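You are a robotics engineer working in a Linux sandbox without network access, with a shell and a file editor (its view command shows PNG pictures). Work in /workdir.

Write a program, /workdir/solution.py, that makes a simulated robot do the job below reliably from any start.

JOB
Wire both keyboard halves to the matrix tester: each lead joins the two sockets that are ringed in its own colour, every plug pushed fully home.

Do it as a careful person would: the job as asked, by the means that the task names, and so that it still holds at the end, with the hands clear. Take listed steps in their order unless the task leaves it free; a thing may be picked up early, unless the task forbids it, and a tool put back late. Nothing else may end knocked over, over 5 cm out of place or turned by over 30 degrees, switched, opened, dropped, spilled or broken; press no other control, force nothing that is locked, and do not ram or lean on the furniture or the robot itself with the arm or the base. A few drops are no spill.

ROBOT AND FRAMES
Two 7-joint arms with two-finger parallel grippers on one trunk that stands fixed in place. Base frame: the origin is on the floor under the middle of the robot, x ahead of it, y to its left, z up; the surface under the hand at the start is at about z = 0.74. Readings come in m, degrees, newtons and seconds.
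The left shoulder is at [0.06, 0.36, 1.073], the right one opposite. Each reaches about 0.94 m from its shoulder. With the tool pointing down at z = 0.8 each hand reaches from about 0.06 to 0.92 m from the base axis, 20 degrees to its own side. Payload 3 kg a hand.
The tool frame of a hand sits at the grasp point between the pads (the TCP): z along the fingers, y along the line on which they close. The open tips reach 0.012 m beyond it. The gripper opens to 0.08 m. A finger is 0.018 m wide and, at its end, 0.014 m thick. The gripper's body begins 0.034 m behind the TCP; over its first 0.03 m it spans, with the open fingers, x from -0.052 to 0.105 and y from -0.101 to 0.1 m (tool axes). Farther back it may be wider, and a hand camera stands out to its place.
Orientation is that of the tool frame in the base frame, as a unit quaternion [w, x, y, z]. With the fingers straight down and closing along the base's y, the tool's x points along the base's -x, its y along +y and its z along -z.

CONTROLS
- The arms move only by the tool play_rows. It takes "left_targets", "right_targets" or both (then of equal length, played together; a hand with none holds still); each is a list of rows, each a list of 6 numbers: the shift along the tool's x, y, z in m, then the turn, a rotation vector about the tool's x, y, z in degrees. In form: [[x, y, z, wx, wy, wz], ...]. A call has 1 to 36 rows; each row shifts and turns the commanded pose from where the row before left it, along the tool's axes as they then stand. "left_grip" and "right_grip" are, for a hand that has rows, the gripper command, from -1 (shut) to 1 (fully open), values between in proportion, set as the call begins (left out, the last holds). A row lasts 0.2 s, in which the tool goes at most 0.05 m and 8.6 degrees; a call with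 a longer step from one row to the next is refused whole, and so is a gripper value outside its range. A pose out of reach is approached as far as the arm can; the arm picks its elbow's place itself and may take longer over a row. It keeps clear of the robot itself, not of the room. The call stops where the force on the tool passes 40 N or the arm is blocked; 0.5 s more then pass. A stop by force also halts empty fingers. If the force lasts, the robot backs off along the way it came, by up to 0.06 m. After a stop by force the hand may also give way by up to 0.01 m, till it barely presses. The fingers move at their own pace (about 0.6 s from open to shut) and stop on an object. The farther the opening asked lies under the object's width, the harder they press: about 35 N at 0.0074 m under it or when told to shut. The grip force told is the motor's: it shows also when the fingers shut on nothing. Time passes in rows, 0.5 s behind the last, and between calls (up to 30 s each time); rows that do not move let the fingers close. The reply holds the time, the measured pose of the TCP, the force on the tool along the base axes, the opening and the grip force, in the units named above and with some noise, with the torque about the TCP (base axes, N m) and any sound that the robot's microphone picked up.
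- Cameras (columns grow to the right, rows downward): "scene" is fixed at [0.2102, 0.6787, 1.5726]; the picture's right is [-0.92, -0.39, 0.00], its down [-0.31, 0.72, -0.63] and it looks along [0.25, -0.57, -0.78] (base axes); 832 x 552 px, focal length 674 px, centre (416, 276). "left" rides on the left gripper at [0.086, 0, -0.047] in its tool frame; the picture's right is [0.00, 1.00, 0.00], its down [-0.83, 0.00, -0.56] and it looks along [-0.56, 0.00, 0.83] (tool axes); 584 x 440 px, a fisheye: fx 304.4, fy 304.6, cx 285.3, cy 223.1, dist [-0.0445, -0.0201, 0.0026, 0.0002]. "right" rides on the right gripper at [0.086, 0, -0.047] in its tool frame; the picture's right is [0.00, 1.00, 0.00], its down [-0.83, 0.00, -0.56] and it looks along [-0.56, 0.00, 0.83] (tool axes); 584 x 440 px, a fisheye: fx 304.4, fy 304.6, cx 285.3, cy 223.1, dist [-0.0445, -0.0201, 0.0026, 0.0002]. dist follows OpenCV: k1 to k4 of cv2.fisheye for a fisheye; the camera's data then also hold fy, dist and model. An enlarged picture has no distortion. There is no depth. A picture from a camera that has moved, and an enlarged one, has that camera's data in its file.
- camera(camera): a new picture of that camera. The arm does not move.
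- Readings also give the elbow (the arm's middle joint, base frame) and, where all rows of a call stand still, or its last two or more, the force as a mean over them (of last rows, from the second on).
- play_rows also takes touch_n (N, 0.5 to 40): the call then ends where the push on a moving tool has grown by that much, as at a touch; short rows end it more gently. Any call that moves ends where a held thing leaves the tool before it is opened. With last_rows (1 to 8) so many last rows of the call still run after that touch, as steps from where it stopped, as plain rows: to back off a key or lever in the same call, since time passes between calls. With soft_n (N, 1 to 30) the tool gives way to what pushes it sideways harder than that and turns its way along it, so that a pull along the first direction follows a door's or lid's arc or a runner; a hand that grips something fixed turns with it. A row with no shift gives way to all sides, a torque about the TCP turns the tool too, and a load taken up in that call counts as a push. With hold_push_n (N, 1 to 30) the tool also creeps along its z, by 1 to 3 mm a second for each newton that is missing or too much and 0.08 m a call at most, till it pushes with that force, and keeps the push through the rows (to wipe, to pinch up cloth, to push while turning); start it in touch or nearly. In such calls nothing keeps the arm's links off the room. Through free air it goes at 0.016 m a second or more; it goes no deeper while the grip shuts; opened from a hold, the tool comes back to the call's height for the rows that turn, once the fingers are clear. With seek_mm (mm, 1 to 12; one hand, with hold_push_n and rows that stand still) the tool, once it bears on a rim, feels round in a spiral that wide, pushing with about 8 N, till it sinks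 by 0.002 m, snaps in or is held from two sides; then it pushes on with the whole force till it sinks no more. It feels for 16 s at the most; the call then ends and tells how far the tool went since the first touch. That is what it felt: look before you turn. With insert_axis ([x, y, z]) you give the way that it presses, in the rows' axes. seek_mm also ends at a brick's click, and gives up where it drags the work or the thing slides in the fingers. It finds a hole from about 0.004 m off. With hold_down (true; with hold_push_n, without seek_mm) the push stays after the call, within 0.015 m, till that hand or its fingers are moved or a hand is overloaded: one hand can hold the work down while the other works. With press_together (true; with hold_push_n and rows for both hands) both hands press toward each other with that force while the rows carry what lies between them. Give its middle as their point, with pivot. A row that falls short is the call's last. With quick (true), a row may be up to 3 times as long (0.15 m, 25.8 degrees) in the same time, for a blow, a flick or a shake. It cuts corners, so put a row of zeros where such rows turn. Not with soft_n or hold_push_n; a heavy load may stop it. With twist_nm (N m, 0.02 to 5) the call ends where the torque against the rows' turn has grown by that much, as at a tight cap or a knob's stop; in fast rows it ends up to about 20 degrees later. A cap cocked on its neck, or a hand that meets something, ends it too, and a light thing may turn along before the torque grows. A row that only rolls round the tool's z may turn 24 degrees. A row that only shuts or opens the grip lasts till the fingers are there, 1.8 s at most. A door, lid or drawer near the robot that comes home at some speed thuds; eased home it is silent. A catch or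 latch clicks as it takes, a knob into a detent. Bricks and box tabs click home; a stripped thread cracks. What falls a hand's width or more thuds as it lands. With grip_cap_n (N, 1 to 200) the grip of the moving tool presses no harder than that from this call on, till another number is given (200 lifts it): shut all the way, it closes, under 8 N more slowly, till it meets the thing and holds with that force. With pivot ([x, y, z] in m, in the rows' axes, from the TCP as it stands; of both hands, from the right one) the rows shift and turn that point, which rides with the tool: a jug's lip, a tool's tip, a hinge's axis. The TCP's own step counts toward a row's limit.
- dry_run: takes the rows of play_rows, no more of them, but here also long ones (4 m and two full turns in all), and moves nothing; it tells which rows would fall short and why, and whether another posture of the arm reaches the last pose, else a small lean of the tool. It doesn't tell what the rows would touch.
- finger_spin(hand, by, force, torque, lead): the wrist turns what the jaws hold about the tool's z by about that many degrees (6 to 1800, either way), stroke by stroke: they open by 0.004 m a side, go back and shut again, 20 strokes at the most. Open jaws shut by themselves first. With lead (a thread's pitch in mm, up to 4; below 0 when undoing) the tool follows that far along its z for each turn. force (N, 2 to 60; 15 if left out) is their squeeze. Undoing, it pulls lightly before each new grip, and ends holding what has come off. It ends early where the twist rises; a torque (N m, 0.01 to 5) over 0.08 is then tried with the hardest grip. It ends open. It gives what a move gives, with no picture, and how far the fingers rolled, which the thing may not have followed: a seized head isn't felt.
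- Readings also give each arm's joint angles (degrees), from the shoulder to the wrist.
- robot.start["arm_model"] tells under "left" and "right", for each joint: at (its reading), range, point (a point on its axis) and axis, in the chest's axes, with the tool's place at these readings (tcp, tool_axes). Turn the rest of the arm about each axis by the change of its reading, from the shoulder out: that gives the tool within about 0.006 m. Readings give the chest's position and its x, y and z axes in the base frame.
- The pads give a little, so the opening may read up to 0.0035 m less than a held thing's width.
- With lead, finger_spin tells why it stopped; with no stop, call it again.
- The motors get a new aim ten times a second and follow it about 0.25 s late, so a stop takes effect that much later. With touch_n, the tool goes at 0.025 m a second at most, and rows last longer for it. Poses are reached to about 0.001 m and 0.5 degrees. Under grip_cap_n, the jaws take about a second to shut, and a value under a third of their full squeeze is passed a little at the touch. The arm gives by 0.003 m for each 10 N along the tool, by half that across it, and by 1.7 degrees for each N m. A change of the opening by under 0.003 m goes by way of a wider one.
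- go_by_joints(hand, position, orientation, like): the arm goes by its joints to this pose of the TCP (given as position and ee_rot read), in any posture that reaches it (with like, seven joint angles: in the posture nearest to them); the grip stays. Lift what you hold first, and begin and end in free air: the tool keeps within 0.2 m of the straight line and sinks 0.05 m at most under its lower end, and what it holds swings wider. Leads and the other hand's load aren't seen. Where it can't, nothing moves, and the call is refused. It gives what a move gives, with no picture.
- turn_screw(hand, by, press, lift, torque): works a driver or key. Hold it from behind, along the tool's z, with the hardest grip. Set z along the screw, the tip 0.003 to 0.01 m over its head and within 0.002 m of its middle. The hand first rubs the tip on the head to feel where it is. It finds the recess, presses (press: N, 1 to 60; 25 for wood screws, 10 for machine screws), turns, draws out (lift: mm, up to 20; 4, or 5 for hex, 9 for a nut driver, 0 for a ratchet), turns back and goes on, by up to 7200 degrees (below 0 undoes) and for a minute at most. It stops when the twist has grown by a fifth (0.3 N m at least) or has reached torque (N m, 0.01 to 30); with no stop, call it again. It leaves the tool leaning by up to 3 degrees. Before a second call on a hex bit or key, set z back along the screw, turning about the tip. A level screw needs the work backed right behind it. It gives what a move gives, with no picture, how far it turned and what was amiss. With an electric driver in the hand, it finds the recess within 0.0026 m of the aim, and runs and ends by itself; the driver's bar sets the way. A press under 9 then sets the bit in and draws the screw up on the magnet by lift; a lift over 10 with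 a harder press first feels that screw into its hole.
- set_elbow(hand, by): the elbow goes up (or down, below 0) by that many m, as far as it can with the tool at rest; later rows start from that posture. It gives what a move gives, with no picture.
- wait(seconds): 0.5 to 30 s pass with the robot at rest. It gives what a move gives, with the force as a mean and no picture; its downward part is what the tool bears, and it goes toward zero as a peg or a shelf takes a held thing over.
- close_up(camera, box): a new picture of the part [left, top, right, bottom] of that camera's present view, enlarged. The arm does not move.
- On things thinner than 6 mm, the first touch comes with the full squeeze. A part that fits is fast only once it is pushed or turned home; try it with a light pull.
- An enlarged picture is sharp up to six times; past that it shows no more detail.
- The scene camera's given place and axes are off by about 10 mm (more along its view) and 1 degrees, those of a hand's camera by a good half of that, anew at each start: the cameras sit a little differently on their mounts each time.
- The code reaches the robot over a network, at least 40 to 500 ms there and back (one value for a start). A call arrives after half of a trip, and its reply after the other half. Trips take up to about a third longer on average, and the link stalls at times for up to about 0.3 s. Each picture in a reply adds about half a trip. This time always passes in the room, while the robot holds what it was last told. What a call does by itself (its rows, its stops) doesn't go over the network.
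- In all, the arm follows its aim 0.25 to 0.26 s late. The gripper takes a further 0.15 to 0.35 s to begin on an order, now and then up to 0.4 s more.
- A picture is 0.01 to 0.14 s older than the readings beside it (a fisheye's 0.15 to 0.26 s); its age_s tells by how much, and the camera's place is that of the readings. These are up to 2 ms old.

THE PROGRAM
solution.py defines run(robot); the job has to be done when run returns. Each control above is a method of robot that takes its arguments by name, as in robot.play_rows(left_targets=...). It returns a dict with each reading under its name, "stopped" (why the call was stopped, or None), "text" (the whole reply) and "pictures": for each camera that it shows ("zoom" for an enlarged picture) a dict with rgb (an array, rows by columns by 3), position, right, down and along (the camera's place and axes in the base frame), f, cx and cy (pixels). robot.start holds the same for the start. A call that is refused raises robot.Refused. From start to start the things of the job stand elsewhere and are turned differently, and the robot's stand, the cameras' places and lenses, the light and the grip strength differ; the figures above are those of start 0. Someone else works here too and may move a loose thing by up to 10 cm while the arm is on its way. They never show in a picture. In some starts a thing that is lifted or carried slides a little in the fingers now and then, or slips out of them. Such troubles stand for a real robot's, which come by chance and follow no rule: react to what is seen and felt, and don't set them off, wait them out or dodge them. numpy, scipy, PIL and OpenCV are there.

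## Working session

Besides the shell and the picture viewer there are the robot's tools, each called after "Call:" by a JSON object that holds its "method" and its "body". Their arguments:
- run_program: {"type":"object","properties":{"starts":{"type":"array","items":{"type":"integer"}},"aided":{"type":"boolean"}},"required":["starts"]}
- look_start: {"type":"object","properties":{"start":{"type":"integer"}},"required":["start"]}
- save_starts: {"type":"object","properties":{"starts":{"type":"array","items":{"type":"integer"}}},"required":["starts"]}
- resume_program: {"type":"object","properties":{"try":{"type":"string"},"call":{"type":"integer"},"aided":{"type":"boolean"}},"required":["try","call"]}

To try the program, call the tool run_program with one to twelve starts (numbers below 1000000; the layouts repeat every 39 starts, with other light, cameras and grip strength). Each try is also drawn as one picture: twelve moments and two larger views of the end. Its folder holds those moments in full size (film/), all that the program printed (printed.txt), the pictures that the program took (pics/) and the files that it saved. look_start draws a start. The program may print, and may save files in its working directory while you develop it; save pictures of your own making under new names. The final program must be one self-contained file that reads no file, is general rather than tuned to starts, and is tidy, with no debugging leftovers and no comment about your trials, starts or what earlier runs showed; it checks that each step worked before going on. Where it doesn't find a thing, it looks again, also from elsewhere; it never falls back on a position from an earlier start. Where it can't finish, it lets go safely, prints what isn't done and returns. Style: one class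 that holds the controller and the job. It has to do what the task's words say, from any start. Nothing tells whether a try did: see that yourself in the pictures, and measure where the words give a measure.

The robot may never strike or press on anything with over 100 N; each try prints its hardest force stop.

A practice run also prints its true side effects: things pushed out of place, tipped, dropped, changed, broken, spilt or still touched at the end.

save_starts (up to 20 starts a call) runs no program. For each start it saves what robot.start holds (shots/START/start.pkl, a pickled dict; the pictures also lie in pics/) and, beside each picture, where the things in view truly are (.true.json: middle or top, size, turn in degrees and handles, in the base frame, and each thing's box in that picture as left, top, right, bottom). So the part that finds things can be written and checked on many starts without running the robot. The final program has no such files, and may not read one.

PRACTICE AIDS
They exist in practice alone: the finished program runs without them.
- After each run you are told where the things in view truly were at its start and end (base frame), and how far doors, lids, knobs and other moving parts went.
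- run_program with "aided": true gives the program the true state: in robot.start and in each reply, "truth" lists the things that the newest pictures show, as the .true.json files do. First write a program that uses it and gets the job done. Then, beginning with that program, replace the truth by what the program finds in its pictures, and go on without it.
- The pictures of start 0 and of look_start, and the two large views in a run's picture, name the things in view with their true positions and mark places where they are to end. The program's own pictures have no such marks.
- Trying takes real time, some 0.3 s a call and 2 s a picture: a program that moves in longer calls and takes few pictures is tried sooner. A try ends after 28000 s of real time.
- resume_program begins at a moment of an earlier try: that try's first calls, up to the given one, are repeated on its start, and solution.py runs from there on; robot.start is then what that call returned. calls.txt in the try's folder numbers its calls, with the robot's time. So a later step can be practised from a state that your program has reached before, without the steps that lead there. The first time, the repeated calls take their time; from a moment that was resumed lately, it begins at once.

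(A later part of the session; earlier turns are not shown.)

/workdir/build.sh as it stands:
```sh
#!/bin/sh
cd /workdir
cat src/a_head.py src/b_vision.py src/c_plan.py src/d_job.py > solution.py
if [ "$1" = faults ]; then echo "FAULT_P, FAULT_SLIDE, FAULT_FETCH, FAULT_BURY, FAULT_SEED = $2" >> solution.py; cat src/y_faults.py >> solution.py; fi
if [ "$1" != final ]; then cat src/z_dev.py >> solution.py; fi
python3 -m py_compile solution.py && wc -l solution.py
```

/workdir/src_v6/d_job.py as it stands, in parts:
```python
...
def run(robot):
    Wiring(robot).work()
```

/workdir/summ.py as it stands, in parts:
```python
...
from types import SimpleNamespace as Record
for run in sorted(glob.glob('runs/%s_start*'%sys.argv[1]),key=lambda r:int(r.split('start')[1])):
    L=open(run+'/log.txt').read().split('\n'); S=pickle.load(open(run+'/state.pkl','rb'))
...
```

Call:
{"method": "run_program", "body": {"starts": [29,30,31,32,33,34,35,36,37,38]}}

```text
start 29: the program ran to its end; ended at 843 s after 597 calls; force stops 0; side effects: none; picture: runs/024_start29/film.png
truly, at the start (base frame, m): red lead middle [0.563, 0.132, 0.743]; red plug middle [0.551, -0.043, 0.746], turned -4.0 degrees; red plug middle [0.575, 0.307, 0.746], turned -4.0 degrees; orange lead middle [0.372, 0.197, 0.743]; orange plug middle [0.363, 0.022, 0.746], turned -3.0 degrees; orange plug middle [0.381, 0.372, 0.746], turned -3.0 degrees; yellow lead middle [0.466, 0.113, 0.743]; yellow plug middle [0.481, -0.061, 0.746], turned 4.0 degrees; yellow plug middle [0.451, 0.288, 0.746], turned 4.0 degrees; green lead middle [0.329, 0.061, 0.743]; green plug middle [0.336, -0.114, 0.746], turned 2.0 degrees; green plug middle [0.321, 0.235, 0.746], turned 2.0 degrees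; blue lead middle [0.454, -0.248, 0.743]; blue plug middle [0.44, -0.073, 0.746], turned 4.0 degrees; blue plug middle [0.468, -0.422, 0.746], turned 4.0 degrees; purple lead middle [0.487, -0.329, 0.743]
truly, at the end (base frame, m): red lead middle [0.526, 0.111, 0.757]; red plug middle [0.612, 0.03, 0.778], turned -90.0 degrees; red plug middle [0.612, 0.18, 0.778], turned -78.0 degrees; orange lead middle [0.538, 0.101, 0.765]; orange plug middle [0.612, -0.006, 0.778], turned 118.0 degrees; orange plug middle [0.612, 0.216, 0.778], turned 83.0 degrees; yellow lead middle [0.525, 0.036, 0.757]; yellow plug middle [0.612, 0.108, 0.778], turned 90.0 degrees; yellow plug middle [0.612, -0.042, 0.778], turned -78.0 degrees; green lead middle [0.537, 0.032, 0.767]; green plug middle [0.612, 0.144, 0.778], turned 49.0 degrees; green plug middle [0.612, -0.078, 0.778], turned 121.0 degrees; blue lead middle [0.54, -0.235, 0.759]; blue plug middle [0.612, -0.344, 0.778], turned 157.0 degrees; blue plug middle [0.612, -0.122, 0.778], turned 50.0 degrees; purple lead middle [0.525, -0.229, 0.758]
Setback: the fingers met something on their way down
All eight leads are wired.

start 30: the program ran to its end; ended at 920 s after 575 calls; force stops 0; side effects: none; picture: runs/024_start30/film.png
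truly, at the start (base frame, m): red lead middle [0.63, 0.168, 0.743]; red plug middle [0.686, 0.008, 0.746], turned 6.0 degrees; red plug middle [0.565, 0.326, 0.746], turned 13.0 degrees; orange lead middle [0.455, 0.183, 0.743]; orange plug middle [0.478, 0.009, 0.746], turned 7.0 degrees; orange plug middle [0.432, 0.356, 0.746], turned 7.0 degrees; yellow lead middle [0.622, 0.151, 0.744]; yellow plug middle [0.621, -0.024, 0.746], turned 0.0 degrees; yellow plug middle [0.631, 0.325, 0.746], turned -5.0 degrees; green lead middle [0.517, 0.119, 0.743]; green plug middle [0.519, -0.056, 0.746], turned 0.0 degrees; green plug middle [0.516, 0.294, 0.746], turned 0.0 degrees; blue lead middle [0.611, -0.415, 0.743]; blue plug middle [0.563, -0.247, 0.746], turned 14.0 degrees; blue plug middle [0.663, -0.582, 0.746], turned 17.0 degrees; purple lead middle [0.558, -0.338, 0.743]
truly, at the end (base frame, m): red lead middle [0.626, 0.111, 0.757]; red plug middle [0.712, 0.03, 0.778], turned -90.0 degrees; red plug middle [0.712, 0.18, 0.778], turned -109.0 degrees; orange lead middle [0.637, 0.104, 0.766]; orange plug middle [0.712, 0.216, 0.778], turned 111.0 degrees; orange plug middle [0.712, -0.006, 0.778], turned 150.0 degrees; yellow lead middle [0.625, 0.038, 0.759]; yellow plug middle [0.712, -0.042, 0.778], turned -90.0 degrees; yellow plug middle [0.712, 0.108, 0.778], turned -90.0 degrees; green lead middle [0.637, 0.029, 0.766]; green plug middle [0.712, -0.078, 0.778], turned 17.0 degrees; green plug middle [0.712, 0.144, 0.778], turned -90.0 degrees; blue lead middle [0.64, -0.236, 0.757]; blue plug middle [0.712, -0.122, 0.778], turned -90.0 degrees; blue plug middle [0.712, -0.344, 0.778], turned -99.0 degrees; purple lead middle [0.625, -0.23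, 0.758]
All eight leads are wired.

start 31: the program ran to its end; ended at 822 s after 579 calls; force stops 0; side effects: none; picture: runs/024_start31/film.png
truly, at the start (base frame, m): red lead middle [0.719, 0.32, 0.743]; red plug middle [0.722, 0.145, 0.746], turned 1.0 degrees; red plug middle [0.715, 0.495, 0.746], turned 1.0 degrees; orange lead middle [0.492, 0.239, 0.743]; orange plug middle [0.48, 0.065, 0.746], turned -4.0 degrees; orange plug middle [0.504, 0.414, 0.746], turned -4.0 degrees; yellow lead middle [0.701, 0.209, 0.743]; yellow plug middle [0.704, 0.034, 0.746], turned 0.0 degrees; yellow plug middle [0.698, 0.384, 0.746], turned 0.0 degrees; green lead middle [0.589, 0.255, 0.743]; green plug middle [0.631, 0.085, 0.746], turned 14.0 degrees; green plug middle [0.547, 0.424, 0.746], turned 14.0 degrees; blue lead middle [0.751, -0.291, 0.743]; blue plug middle [0.701, -0.124, 0.746], turned 16.0 degrees; blue plug middle [0.801, -0.459, 0.746], turned 16.0 degrees; purple lead middle [0.628, -0.299, 0.743]
truly, at the end (base frame, m): red lead middle [0.68, 0.245, 0.761]; red plug middle [0.762, 0.33, 0.778], turned 81.0 degrees; red plug middle [0.762, 0.18, 0.778], turned 60.0 degrees; orange lead middle [0.686, 0.256, 0.764]; orange plug middle [0.762, 0.144, 0.778], turned -108.0 degrees; orange plug middle [0.762, 0.366, 0.778], turned -85.0 degrees; yellow lead middle [0.676, 0.186, 0.756]; yellow plug middle [0.762, 0.108, 0.778], turned 98.0 degrees; yellow plug middle [0.762, 0.258, 0.778], turned -90.0 degrees; green lead middle [0.688, 0.183, 0.764]; green plug middle [0.762, 0.294, 0.778], turned 6.0 degrees; green plug middle [0.762, 0.072, 0.778], turned 90.0 degrees; blue lead middle [0.691, -0.087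, 0.757]; blue plug middle [0.762, -0.194, 0.778], turned 89.0 degrees; blue plug middle [0.762, 0.028, 0.778], turned 90.0 degrees; purple lead middle [0.675, -0.08, 0.758]
All eight leads are wired.

start 32: the program ran to its end; ended at 922 s after 573 calls; force stops 0; side effects: none; picture: runs/024_start32/film.png
truly, at the start (base frame, m): red lead middle [0.561, 0.274, 0.744]; red plug middle [0.609, 0.107, 0.746], turned 13.0 degrees; red plug middle [0.524, 0.443, 0.746], turned 2.0 degrees; orange lead middle [0.46, 0.244, 0.744]; orange plug middle [0.511, 0.077, 0.746], turned 10.0 degrees; orange plug middle [0.401, 0.408, 0.746], turned 12.0 degrees; yellow lead middle [0.557, 0.246, 0.743]; yellow plug middle [0.556, 0.071, 0.746], turned -2.0 degrees; yellow plug middle [0.565, 0.42, 0.746], turned 0.0 degrees; green lead middle [0.448, 0.253, 0.743]; green plug middle [0.444, 0.08, 0.746], turned 1.0 degrees; green plug middle [0.45, 0.425, 0.746], turned 7.0 degrees; blue lead middle [0.567, -0.241, 0.744]; blue plug middle [0.586, -0.068, 0.746], turned -5.0 degrees; blue plug middle [0.529, -0.412, 0.746], turned -18.0 degrees; purple lead middle [0.424, -0.185, 0.743]
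truly, at the end (base frame, m): red lead middle [0.583, 0.249, 0.76]; red plug middle [0.662, 0.33, 0.778], turned 56.0 degrees; red plug middle [0.662, 0.18, 0.778], turned 74.0 degrees; orange lead middle [0.588, 0.253, 0.761]; orange plug middle [0.662, 0.366, 0.778], turned 41.0 degrees; orange plug middle [0.662, 0.144, 0.778], turned -77.0 degrees; yellow lead middle [0.576, 0.188, 0.757]; yellow plug middle [0.662, 0.108, 0.778], turned -107.0 degrees; yellow plug middle [0.662, 0.258, 0.778], turned -106.0 degrees; green lead middle [0.587, 0.182, 0.765]; green plug middle [0.662, 0.072, 0.778], turned -93.0 degrees; green plug middle [0.662, 0.294, 0.778], turned -166.0 degrees; blue lead middle [0.59, -0.086, 0.758]; blue plug middle [0.662, 0.028, 0.778], turned -90.0 degrees; blue plug middle [0.662, -0.194, 0.778], turned 13.0 degrees; purple lead middle [0.575, -0.079, 0.759]
All eight leads are wired.

start 33: the program ran to its end; ended at 856 s after 588 calls; force stops 0; side effects: none; picture: runs/024_start33/film.png
truly, at the start (base frame, m): red lead middle [0.533, 0.151, 0.743]; red plug middle [0.522, -0.024, 0.746], turned -4.0 degrees; red plug middle [0.545, 0.325, 0.746], turned -4.0 degrees; orange lead middle [0.352, 0.315, 0.743]; orange plug middle [0.39, 0.144, 0.746], turned -75.0 degrees; orange plug middle [0.314, 0.486, 0.746], turned 13.0 degrees; yellow lead middle [0.515, 0.267, 0.743]; yellow plug middle [0.478, 0.096, 0.746], turned -13.0 degrees; yellow plug middle [0.552, 0.438, 0.746], turned -13.0 degrees; green lead middle [0.41, 0.245, 0.743]; green plug middle [0.36, 0.077, 0.746], turned -14.0 degrees; green plug middle [0.462, 0.412, 0.746], turned -18.0 degrees; blue lead middle [0.421, -0.135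, 0.743]; blue plug middle [0.422, 0.04, 0.746], turned -1.0 degrees; blue plug middle [0.419, -0.31, 0.746], turned -1.0 degrees; purple lead middle [0.293, -0.265, 0.743]
truly, at the end (base frame, m): red lead middle [0.476, 0.207, 0.756]; red plug middle [0.562, 0.13, 0.778], turned -98.0 degrees; red plug middle [0.562, 0.28, 0.778], turned 82.0 degrees; orange lead middle [0.489, 0.204, 0.762]; orange plug middle [0.562, 0.316, 0.778], turned -126.0 degrees; orange plug middle [0.562, 0.094, 0.778], turned 71.0 degrees; yellow lead middle [0.476, 0.142, 0.758]; yellow plug middle [0.562, 0.208, 0.778], turned 95.0 degrees; yellow plug middle [0.562, 0.058, 0.778], turned -46.0 degrees; green lead middle [0.487, 0.129, 0.765]; green plug middle [0.562, 0.022, 0.778], turned 104.0 degrees; green plug middle [0.562, 0.244, 0.778], turned -90.0 degrees; blue lead middle [0.49, -0.136, 0.757]; blue plug middle [0.562, -0.244, 0.778], turned 85.0 degrees; blue plug middle [0.562, -0.022, 0.778], turned 91.0 degrees; purple lead middle [0.475, -0.128, 0.759]
All eight leads are wired.

start 34: the program ran to its end; ended at 861 s after 584 calls; force stops 0; side effects: none; picture: runs/024_start34/film.png
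truly, at the start (base frame, m): red lead middle [0.553, 0.155, 0.743]; red plug middle [0.551, -0.02, 0.746], turned 0.0 degrees; red plug middle [0.555, 0.33, 0.746], turned -1.0 degrees; orange lead middle [0.404, 0.234, 0.743]; orange plug middle [0.442, 0.063, 0.746], turned 12.0 degrees; orange plug middle [0.366, 0.405, 0.746], turned 12.0 degrees; yellow lead middle [0.599, 0.132, 0.743]; yellow plug middle [0.589, -0.043, 0.746], turned -4.0 degrees; yellow plug middle [0.609, 0.306, 0.746], turned -4.0 degrees; green lead middle [0.466, 0.113, 0.743]; green plug middle [0.491, -0.06, 0.746], turned 8.0 degrees; green plug middle [0.441, 0.286, 0.746], turned 8.0 degrees; blue lead middle [0.516, -0.364, 0.745]; blue plug middle [0.481, -0.192, 0.746], turned 6.0 degrees; blue plug middle [0.564, -0.532, 0.746], turned -161.0 degrees; purple lead middle [0.356, -0.277, 0.743]
truly, at the end (base frame, m): red lead middle [0.526, 0.111, 0.757]; red plug middle [0.612, 0.03, 0.778], turned -90.0 degrees; red plug middle [0.612, 0.18, 0.778], turned -85.0 degrees; orange lead middle [0.538, 0.104, 0.766]; orange plug middle [0.612, 0.216, 0.778], turned 93.0 degrees; orange plug middle [0.612, -0.006, 0.778], turned 80.0 degrees; yellow lead middle [0.526, 0.037, 0.756]; yellow plug middle [0.612, 0.108, 0.778], turned -96.0 degrees; yellow plug middle [0.612, -0.042, 0.778], turned 77.0 degrees; green lead middle [0.537, 0.033, 0.766]; green plug middle [0.612, 0.144, 0.778], turned 93.0 degrees; green plug middle [0.612, -0.078, 0.778], turned 89.0 degrees; blue lead middle [0.542, -0.236, 0.756]; blue plug middle [0.612, -0.344, 0.778], turned -90.0 degrees; blue plug middle [0.612, -0.122, 0.778], turned -106.0 degrees; purple lead middle [0.525, -0.228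, 0.76]
All eight leads are wired.

start 35: the program ran to its end; ended at 977 s after 566 calls; force stops 0; side effects: none; picture: runs/024_start35/film.png
truly, at the start (base frame, m): red lead middle [0.529, 0.182, 0.743]; red plug middle [0.518, 0.007, 0.746], turned -4.0 degrees; red plug middle [0.54, 0.356, 0.746], turned -94.0 degrees; orange lead middle [0.415, 0.247, 0.743]; orange plug middle [0.404, 0.072, 0.746], turned -6.0 degrees; orange plug middle [0.426, 0.422, 0.746], turned -4.0 degrees; yellow lead middle [0.533, 0.262, 0.743]; yellow plug middle [0.517, 0.088, 0.746], turned -94.0 degrees; yellow plug middle [0.539, 0.437, 0.746], turned 0.0 degrees; green lead middle [0.363, 0.205, 0.743]; green plug middle [0.356, 0.03, 0.746], turned -3.0 degrees; green plug middle [0.37, 0.38, 0.746], turned -3.0 degrees; blue lead middle [0.427, -0.156, 0.743]; blue plug middle [0.461, 0.016, 0.746], turned -12.0 degrees; blue plug middle [0.393, -0.328, 0.746], turned -12.0 degrees; purple lead middle [0.301, -0.15, 0.743]
truly, at the end (base frame, m): red lead middle [0.475, 0.209, 0.757]; red plug middle [0.562, 0.28, 0.778], turned 92.0 degrees; red plug middle [0.562, 0.13, 0.778], turned 90.0 degrees; orange lead middle [0.489, 0.202, 0.764]; orange plug middle [0.562, 0.316, 0.778], turned 98.0 degrees; orange plug middle [0.562, 0.094, 0.778], turned 84.0 degrees; yellow lead middle [0.477, 0.124, 0.764]; yellow plug middle [0.562, 0.058, 0.778], turned 90.0 degrees; yellow plug middle [0.562, 0.208, 0.778], turned 94.0 degrees; green lead middle [0.487, 0.133, 0.761]; green plug middle [0.562, 0.022, 0.778], turned 170.0 degrees; green plug middle [0.562, 0.244, 0.778], turned -90.0 degrees; blue lead middle [0.491, -0.134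, 0.756]; blue plug middle [0.562, -0.022, 0.778], turned -21.0 degrees; blue plug middle [0.562, -0.244, 0.778], turned 62.0 degrees; purple lead middle [0.475, -0.126, 0.759]
All eight leads are wired.

start 36: the program ran to its end; ended at 1009 s after 579 calls; force stops 0; side effects: none; picture: runs/024_start36/film.png
truly, at the start (base frame, m): red lead middle [0.614, 0.198, 0.743]; red plug middle [0.602, 0.023, 0.746], turned 1.0 degrees; red plug middle [0.635, 0.371, 0.746], turned 0.0 degrees; orange lead middle [0.484, 0.156, 0.743]; orange plug middle [0.485, -0.019, 0.746], turned 0.0 degrees; orange plug middle [0.482, 0.331, 0.746], turned 0.0 degrees; yellow lead middle [0.679, 0.176, 0.743]; yellow plug middle [0.69, 0.001, 0.746], turned 3.0 degrees; yellow plug middle [0.668, 0.35, 0.746], turned 3.0 degrees; green lead middle [0.649, 0.156, 0.743]; green plug middle [0.654, -0.017, 0.746], turned -8.0 degrees; green plug middle [0.59, 0.317, 0.746], turned -60.0 degrees; blue lead middle [0.702, -0.376, 0.743]; blue plug middle [0.729, -0.209, 0.746], turned 2.0 degrees; blue plug middle [0.656, -0.541, 0.746], turned -9.0 degrees; purple lead middle [0.567, -0.159, 0.743]
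truly, at the end (base frame, m): red lead middle [0.676, 0.161, 0.757]; red plug middle [0.762, 0.23, 0.778], turned 112.0 degrees; red plug middle [0.762, 0.08, 0.778], turned 90.0 degrees; orange lead middle [0.688, 0.154, 0.765]; orange plug middle [0.762, 0.044, 0.778], turned 148.0 degrees; orange plug middle [0.762, 0.266, 0.778], turned 56.0 degrees; yellow lead middle [0.675, 0.088, 0.758]; yellow plug middle [0.762, 0.008, 0.778], turned 102.0 degrees; yellow plug middle [0.762, 0.158, 0.778], turned -79.0 degrees; green lead middle [0.687, 0.082, 0.766]; green plug middle [0.762, 0.194, 0.778], turned 81.0 degrees; green plug middle [0.762, -0.028, 0.778], turned 89.0 degrees; blue lead middle [0.691, -0.185, 0.757]; blue plug middle [0.762, -0.072, 0.778], turned 0.0 degrees; blue plug middle [0.762, -0.294, 0.778], turned -103.0 degrees; purple lead middle [0.675, -0.177, 0.759]
All eight leads are wired.

start 37: the program ran to its end; ended at 1048 s after 592 calls; force stops 0; side effects: none; picture: runs/024_start37/film.png
truly, at the start (base frame, m): red lead middle [0.665, 0.279, 0.744]; red plug middle [0.618, 0.111, 0.746], turned -3.0 degrees; red plug middle [0.724, 0.444, 0.746], turned -15.0 degrees; orange lead middle [0.484, 0.196, 0.743]; orange plug middle [0.489, 0.021, 0.746], turned 1.0 degrees; orange plug middle [0.48, 0.371, 0.746], turned 1.0 degrees; yellow lead middle [0.683, 0.295, 0.743]; yellow plug middle [0.708, 0.124, 0.746], turned 0.0 degrees; yellow plug middle [0.659, 0.465, 0.746], turned -3.0 degrees; green lead middle [0.595, 0.291, 0.743]; green plug middle [0.566, 0.118, 0.746], turned -13.0 degrees; green plug middle [0.624, 0.463, 0.746], turned -10.0 degrees; blue lead middle [0.7, -0.146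, 0.743]; blue plug middle [0.698, 0.029, 0.746], turned 0.0 degrees; blue plug middle [0.702, -0.321, 0.746], turned 0.0 degrees; purple lead middle [0.523, -0.206, 0.743]
truly, at the end (base frame, m): red lead middle [0.676, 0.262, 0.757]; red plug middle [0.762, 0.33, 0.778], turned -108.0 degrees; red plug middle [0.762, 0.18, 0.778], turned 90.0 degrees; orange lead middle [0.688, 0.253, 0.766]; orange plug middle [0.762, 0.144, 0.778], turned 132.0 degrees; orange plug middle [0.762, 0.366, 0.778], turned -120.0 degrees; yellow lead middle [0.676, 0.187, 0.756]; yellow plug middle [0.762, 0.258, 0.778], turned 98.0 degrees; yellow plug middle [0.762, 0.108, 0.778], turned -86.0 degrees; green lead middle [0.689, 0.179, 0.765]; green plug middle [0.762, 0.294, 0.778], turned 90.0 degrees; green plug middle [0.762, 0.072, 0.778], turned 34.0 degrees; blue lead middle [0.69, -0.086, 0.757]; blue plug middle [0.762, 0.028, 0.778], turned -90.0 degrees; blue plug middle [0.762, -0.194, 0.778], turned 99.0 degrees; purple lead middle [0.675, -0.079, 0.759]
Setback: the left hand did not get there
All eight leads are wired.

start 38: the program ran to its end; ended at 851 s after 568 calls; force stops 0; side effects: none; picture: runs/024_start38/film.png
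truly, at the start (base frame, m): red lead middle [0.712, 0.103, 0.744]; red plug middle [0.717, -0.07, 0.746], turned -4.0 degrees; red plug middle [0.693, 0.276, 0.746], turned -2.0 degrees; orange lead middle [0.511, 0.232, 0.743]; orange plug middle [0.524, 0.058, 0.746], turned 4.0 degrees; orange plug middle [0.498, 0.407, 0.746], turned 4.0 degrees; yellow lead middle [0.702, 0.143, 0.743]; yellow plug middle [0.661, -0.027, 0.746], turned -10.0 degrees; yellow plug middle [0.739, 0.315, 0.746], turned -8.0 degrees; green lead middle [0.54, 0.16, 0.743]; green plug middle [0.543, -0.015, 0.746], turned 1.0 degrees; green plug middle [0.536, 0.335, 0.746], turned 1.0 degrees; blue lead middle [0.732, -0.375, 0.743]; blue plug middle [0.739, -0.2, 0.746], turned -3.0 degrees; blue plug middle [0.725, -0.55, 0.746], turned -3.0 degrees; purple lead middle [0.516, -0.276, 0.743]
truly, at the end (base frame, m): red lead middle [0.681, 0.145, 0.761]; red plug middle [0.762, 0.23, 0.778], turned 90.0 degrees; red plug middle [0.762, 0.08, 0.778], turned 90.0 degrees; orange lead middle [0.687, 0.154, 0.762]; orange plug middle [0.762, 0.044, 0.778], turned -139.0 degrees; orange plug middle [0.762, 0.266, 0.778], turned -29.0 degrees; yellow lead middle [0.676, 0.088, 0.756]; yellow plug middle [0.762, 0.008, 0.778], turned 98.0 degrees; yellow plug middle [0.762, 0.158, 0.778], turned -73.0 degrees; green lead middle [0.688, 0.079, 0.764]; green plug middle [0.762, -0.028, 0.778], turned -120.0 degrees; green plug middle [0.762, 0.194, 0.778], turned -91.0 degrees; blue lead middle [0.691, -0.187, 0.757]; blue plug middle [0.762, -0.072, 0.778], turned -90.0 degrees; blue plug middle [0.762, -0.294, 0.778], turned -77.0 degrees; purple lead middle [0.675, -0.179,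 0.759]
All eight leads are wired.
```

```bash
cd /workdir; ls runs/024_start29/pics | tail -12; python3 - <<'E'
import glob,cv2,numpy as np
def strip(s):
    fs=sorted(glob.glob('runs/024_start%d/pics/*zoom*.png'%s))
    ims=[cv2.imread(f) for f in fs]
    ims=[i for i in ims if i.shape[1]>1.3*i.shape[0]][-4:]
    out=[]
    for i in (ims[0],ims[1],ims[3],ims[2]):
        h,w=i.shape[:2]
        c=i[int(h*.28):int(h*.74)]
        out.append(cv2.resize(c,(480,int(480*c.shape[0]/c.shape[1])),interpolation=cv2.INTER_AREA))
    r=np.hstack(out); cv2.putText(r,str(s),(4,20),0,0.7,(255,255,255),2); return r,len(fs)
for name,ss in (('a',range(29,34)),('b',range(34,39))):
    R=[strip(s) for s in ss]; print([r[1] for r in R], R[0][0].shape)
    cv2.imwrite('view/%s.png'%name,np.vstack([r[0] for r in R]))
E
head -5 runs/024_start37/calls.txt | cut -c1-300
```

```text
611_right.json
611_right.png
623_zoom.json
623_zoom.png
633_zoom.json
633_zoom.png
636_zoom.json
636_zoom.png
645_zoom.json
645_zoom.png
648_zoom.json
648_zoom.png
1 1.3 s go_by_joints
2 3.0 s play_rows
3 4.6 s go_by_joints
4 6.3 s play_rows
5 8.2 s play_rowsTraceback (most recent call last):
  File "<stdin>", line 13, in <module>
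  File "<stdin>", line 7, in strip
IndexError: list index out of range
```

View /workdir/view/a.png

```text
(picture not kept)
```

View /workdir/view/b.png

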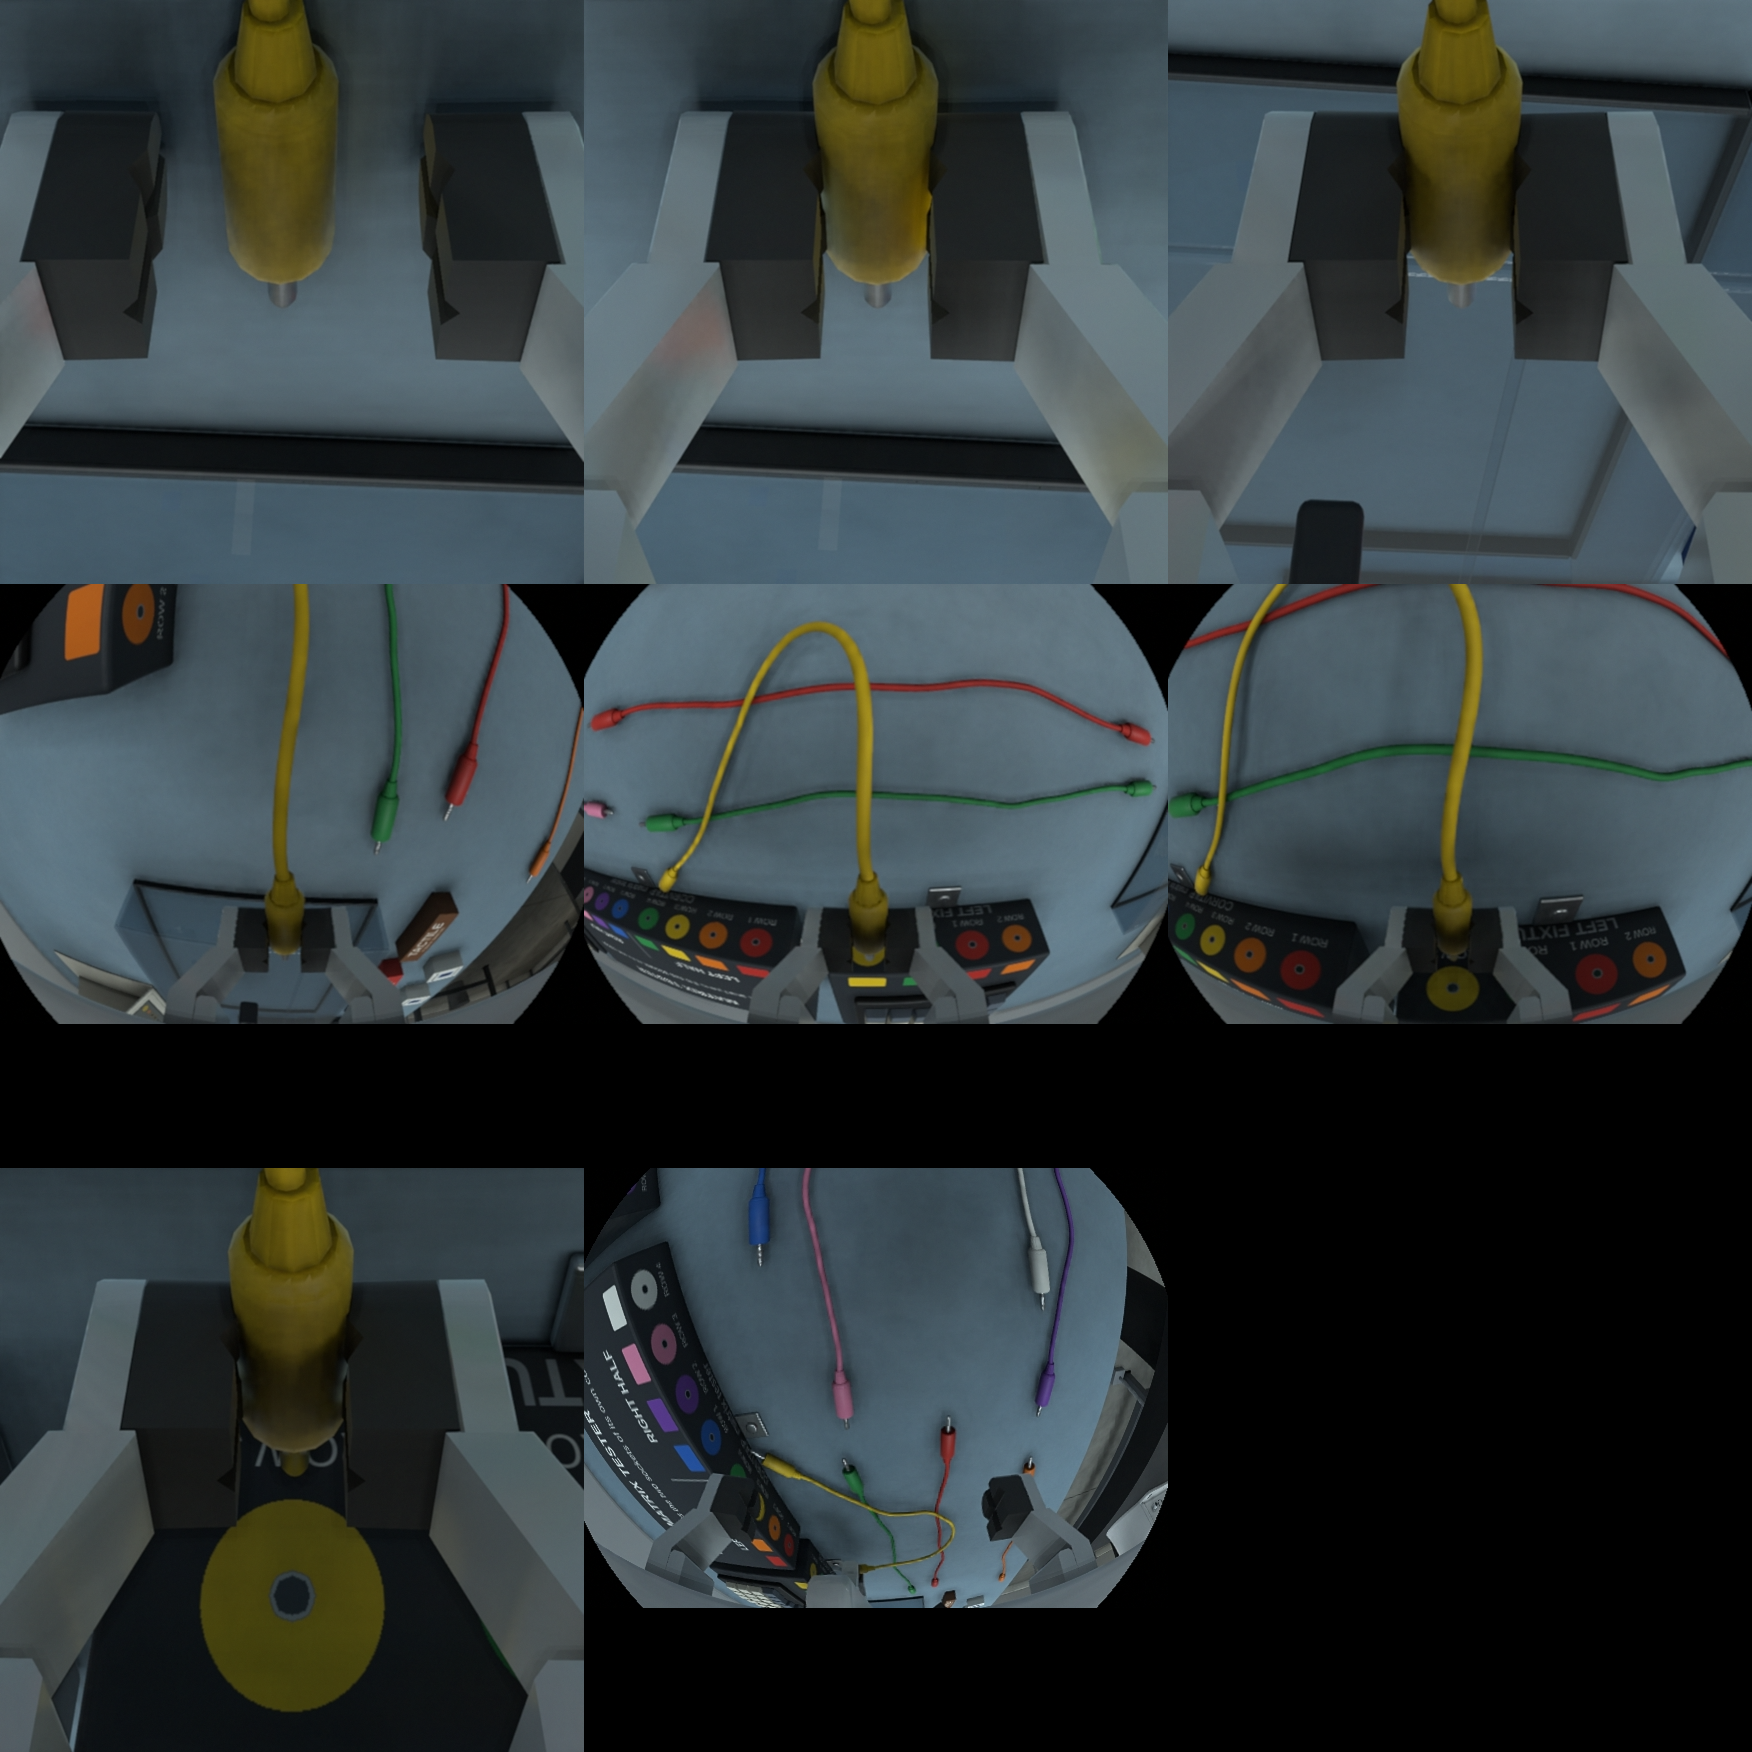

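```bash
cd /workdir; cat > sheet.py <<'E'
import glob,cv2,sys,numpy as np
def strip(run):
    fs=sorted(glob.glob(run+'/pics/*zoom*.png'))[-4:]
    ims=[cv2.imread(f) for f in fs]
    out=[]
    for i in (ims[0],ims[1],ims[3],ims[2]):
        h,w=i.shape[:2]
        c=i[int(h*.30):int(h*.74)]
        out.append(cv2.resize(c,(470,int(470*c.shape[0]/c.shape[1])),interpolation=cv2.INTER_AREA))
    r=np.hstack(out); cv2.putText(r,run.split('start')[1],(4,20),0,0.7,(255,255,255),2); return r
runs=sorted(glob.glob('runs/%s_start*'%sys.argv[1]),key=lambda r:int(r.split('start')[1]))
half=(len(runs)+1)//2
for k,rs in enumerate((runs[:half],runs[half:])):
    im=np.vstack([strip(r) for r in rs]); cv2.imwrite('view/sheet%s_%d.png'%(sys.argv[1],k),im); print(im.shape)
E
python3 sheet.py 024
```

```text
(1030, 1880, 3)
(1030, 1880, 3)
```

View /workdir/view/sheet024_0.png

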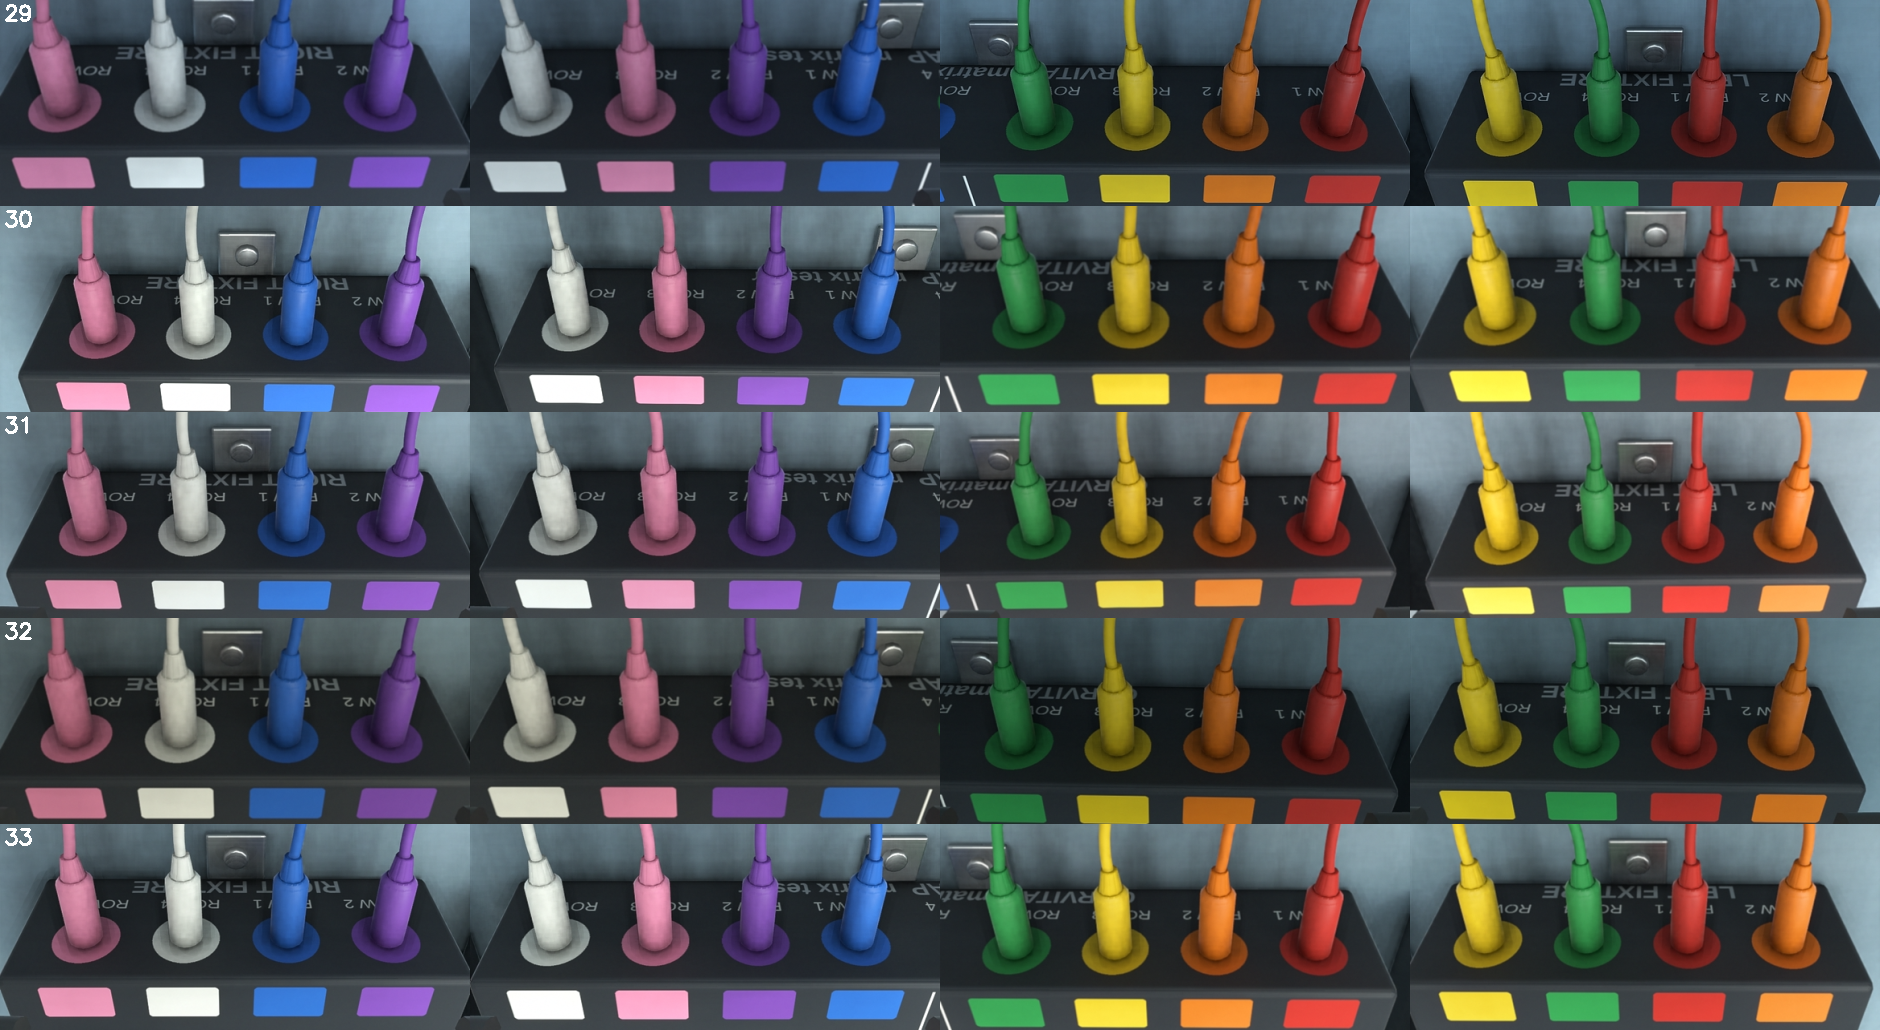

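View /workdir/view/sheet024_1.png

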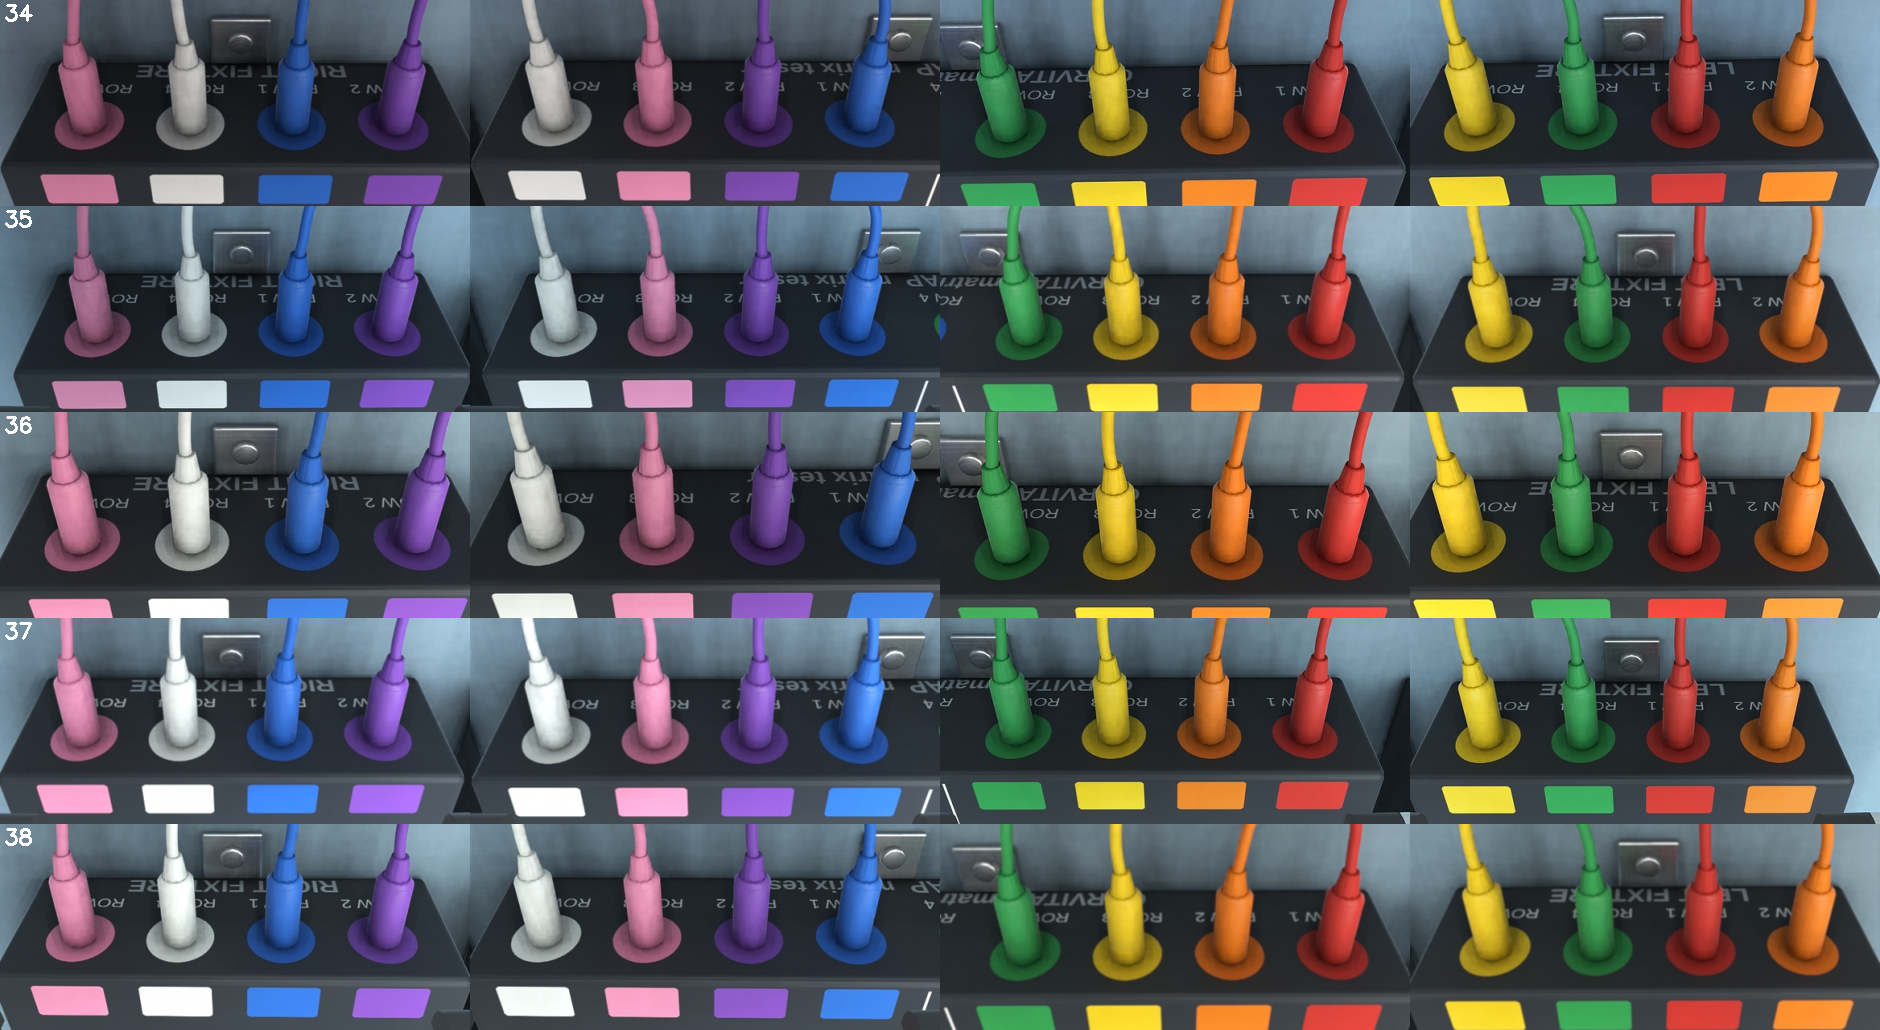

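```bash
cd /workdir; python3 - <<'E'
import glob,json
for s in (29,37):
    L=[l.split() for l in open('runs/024_start%d/calls.txt'%s)]
    code={'play_rows':'.','go_by_joints':'j','camera':'C','close_up':'Z','dry_run':'d'}
    print(s,''.join(code.get(l[3],'?')+('\n[%s %ss]'%(l[0],l[1]) if l[3]=='close_up' else '') for l in L))
E
```

```text
29 ...C..C..C..C.C..C..C.....C..C..C..Cj.C..C..C.Cd..C...................Z
[71 98.3s].........Cd..C........j.Z
[96 132.8s]..........Cdj.j.C..............j..j.j.Z
[135 190.3s]..........Cd..j.C..........Cd...C............Z
[181 256.3s]...........C.j...C....C....Cd..C..................Z
[232 329.8s].........Cd..C...........Z
[258 364.9s].........Cd..C...........j........Z
[293 418.2s]..........Cd..C.........Z
[318 452.9s]...........Cd..C...................Z
[354 505.4s]........Cd..C..........Z
[378 538.7s].........Cd..C.................Z
[410 587.2s].........Cd..C..........Z
[435 620.5s].............Cd..C............j....j..j.Z
[476 680.1s]..........Cd..C..........Z
[502 715.5s]...........Cd..Cj..........j.j.......Z
[540 770.4s]............Cd..C.........j.Z
[569 809.0s]........Z
[578 821.4s]..Z
[581 824.4s].j.j....Z
[590 834.4s]..Z
[593 837.5s]....
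37 j.j..C..C..C..C.C..C..C.....C..C.j.C..C.C..C..C.C..j...C.....C.....Cd..C.................Z
[90 160.9s]........Cd...C............Z
[117 209.3s]........Cd..C..................Z
[149 268.6s].........Cd..C.........Z
[173 309.2s]..........Cd..C..................Z
[207 371.7s]...........Cd..C..........Z
[234 419.1s]..........Cd..C..................Z
[268 480.1s]........Cd..C......Cd..C............Z
[305 547.2s]...............Cd..Cj............j.......Z
[347 622.9s]..........Cd..C..........Z
[373 666.5s]........Cd..C........j..j.......j.j.Z
[410 734.0s]............Cd..C..........Z
[438 781.0s]..........Cd..C.........j..........Z
[474 846.3s]...........Cd..C...........Z
[502 892.6s]...........Cd..C..................Z
[537 954.5s]...........Cd..C..........Z
[564 999.8s].........Z
[574 1015.9s]..Z
[577 1020.1s]..j.....Z
[586 1035.8s]..Z
[589 1041.4s]...
```

```bash
cd /workdir; ls runs/024_start37/pics | grep png | sed -n 38,50p | tr '\n' ' '; echo; sed -n 278,296p runs/024_start37/calls.txt | tr '\n' ';'; echo; ls runs/024_start29/pics | grep png | sed -n 23,34p | tr '\n' ' '; echo; sed -n 145,170p runs/024_start29/calls.txt | tr '\n' ';'; cmp solution.py runs/024_start29/solution.py && cp solution.py final_024.py && ./build.sh
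```

```text
276_zoom.png 288_left.png 292_left.png 312_zoom.png 322_left.png 326_left.png 334_left.png 338_left.png 352_zoom.png 369_right.png 373_right.png 396_zoom.png 408_right.png 
278 496.6 s dry_run;279 499.0 s play_rows;280 501.7 s play_rows;281 502.1 s camera;282 506.6 s play_rows;283 507.7 s play_rows;284 509.0 s play_rows;285 511.4 s play_rows;286 514.0 s play_rows;287 516.6 s play_rows;288 517.0 s camera;289 517.9 s dry_run;290 520.5 s play_rows;291 523.1 s play_rows;292 523.5 s camera;293 525.1 s play_rows;294 529.0 s play_rows;295 530.7 s play_rows;296 532.4 s play_rows;
117_zoom.png 130_right.png 137_right.png 163_zoom.png 175_right.png 182_right.png 194_right.png 200_right.png 214_zoom.png 227_right.png 234_left.png 239_right.png 
145 204.3 s play_rows;146 204.4 s camera;147 204.7 s dry_run;148 206.7 s play_rows;149 208.6 s play_rows;150 209.7 s go_by_joints;151 211.9 s play_rows;152 211.9 s camera;153 215.7 s play_rows;154 217.0 s play_rows;155 218.3 s play_rows;156 219.6 s play_rows;157 220.4 s play_rows;158 221.3 s play_rows;159 223.5 s play_rows;160 225.4 s play_rows;161 227.4 s play_rows;162 229.6 s play_rows;163 229.6 s camera;164 229.9 s dry_run;165 231.9 s play_rows;166 233.8 s play_rows;167 236.1 s play_rows;168 236.2 s camera;169 237.1 s play_rows;170 240.6 s play_rows;1326 solution.py
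```

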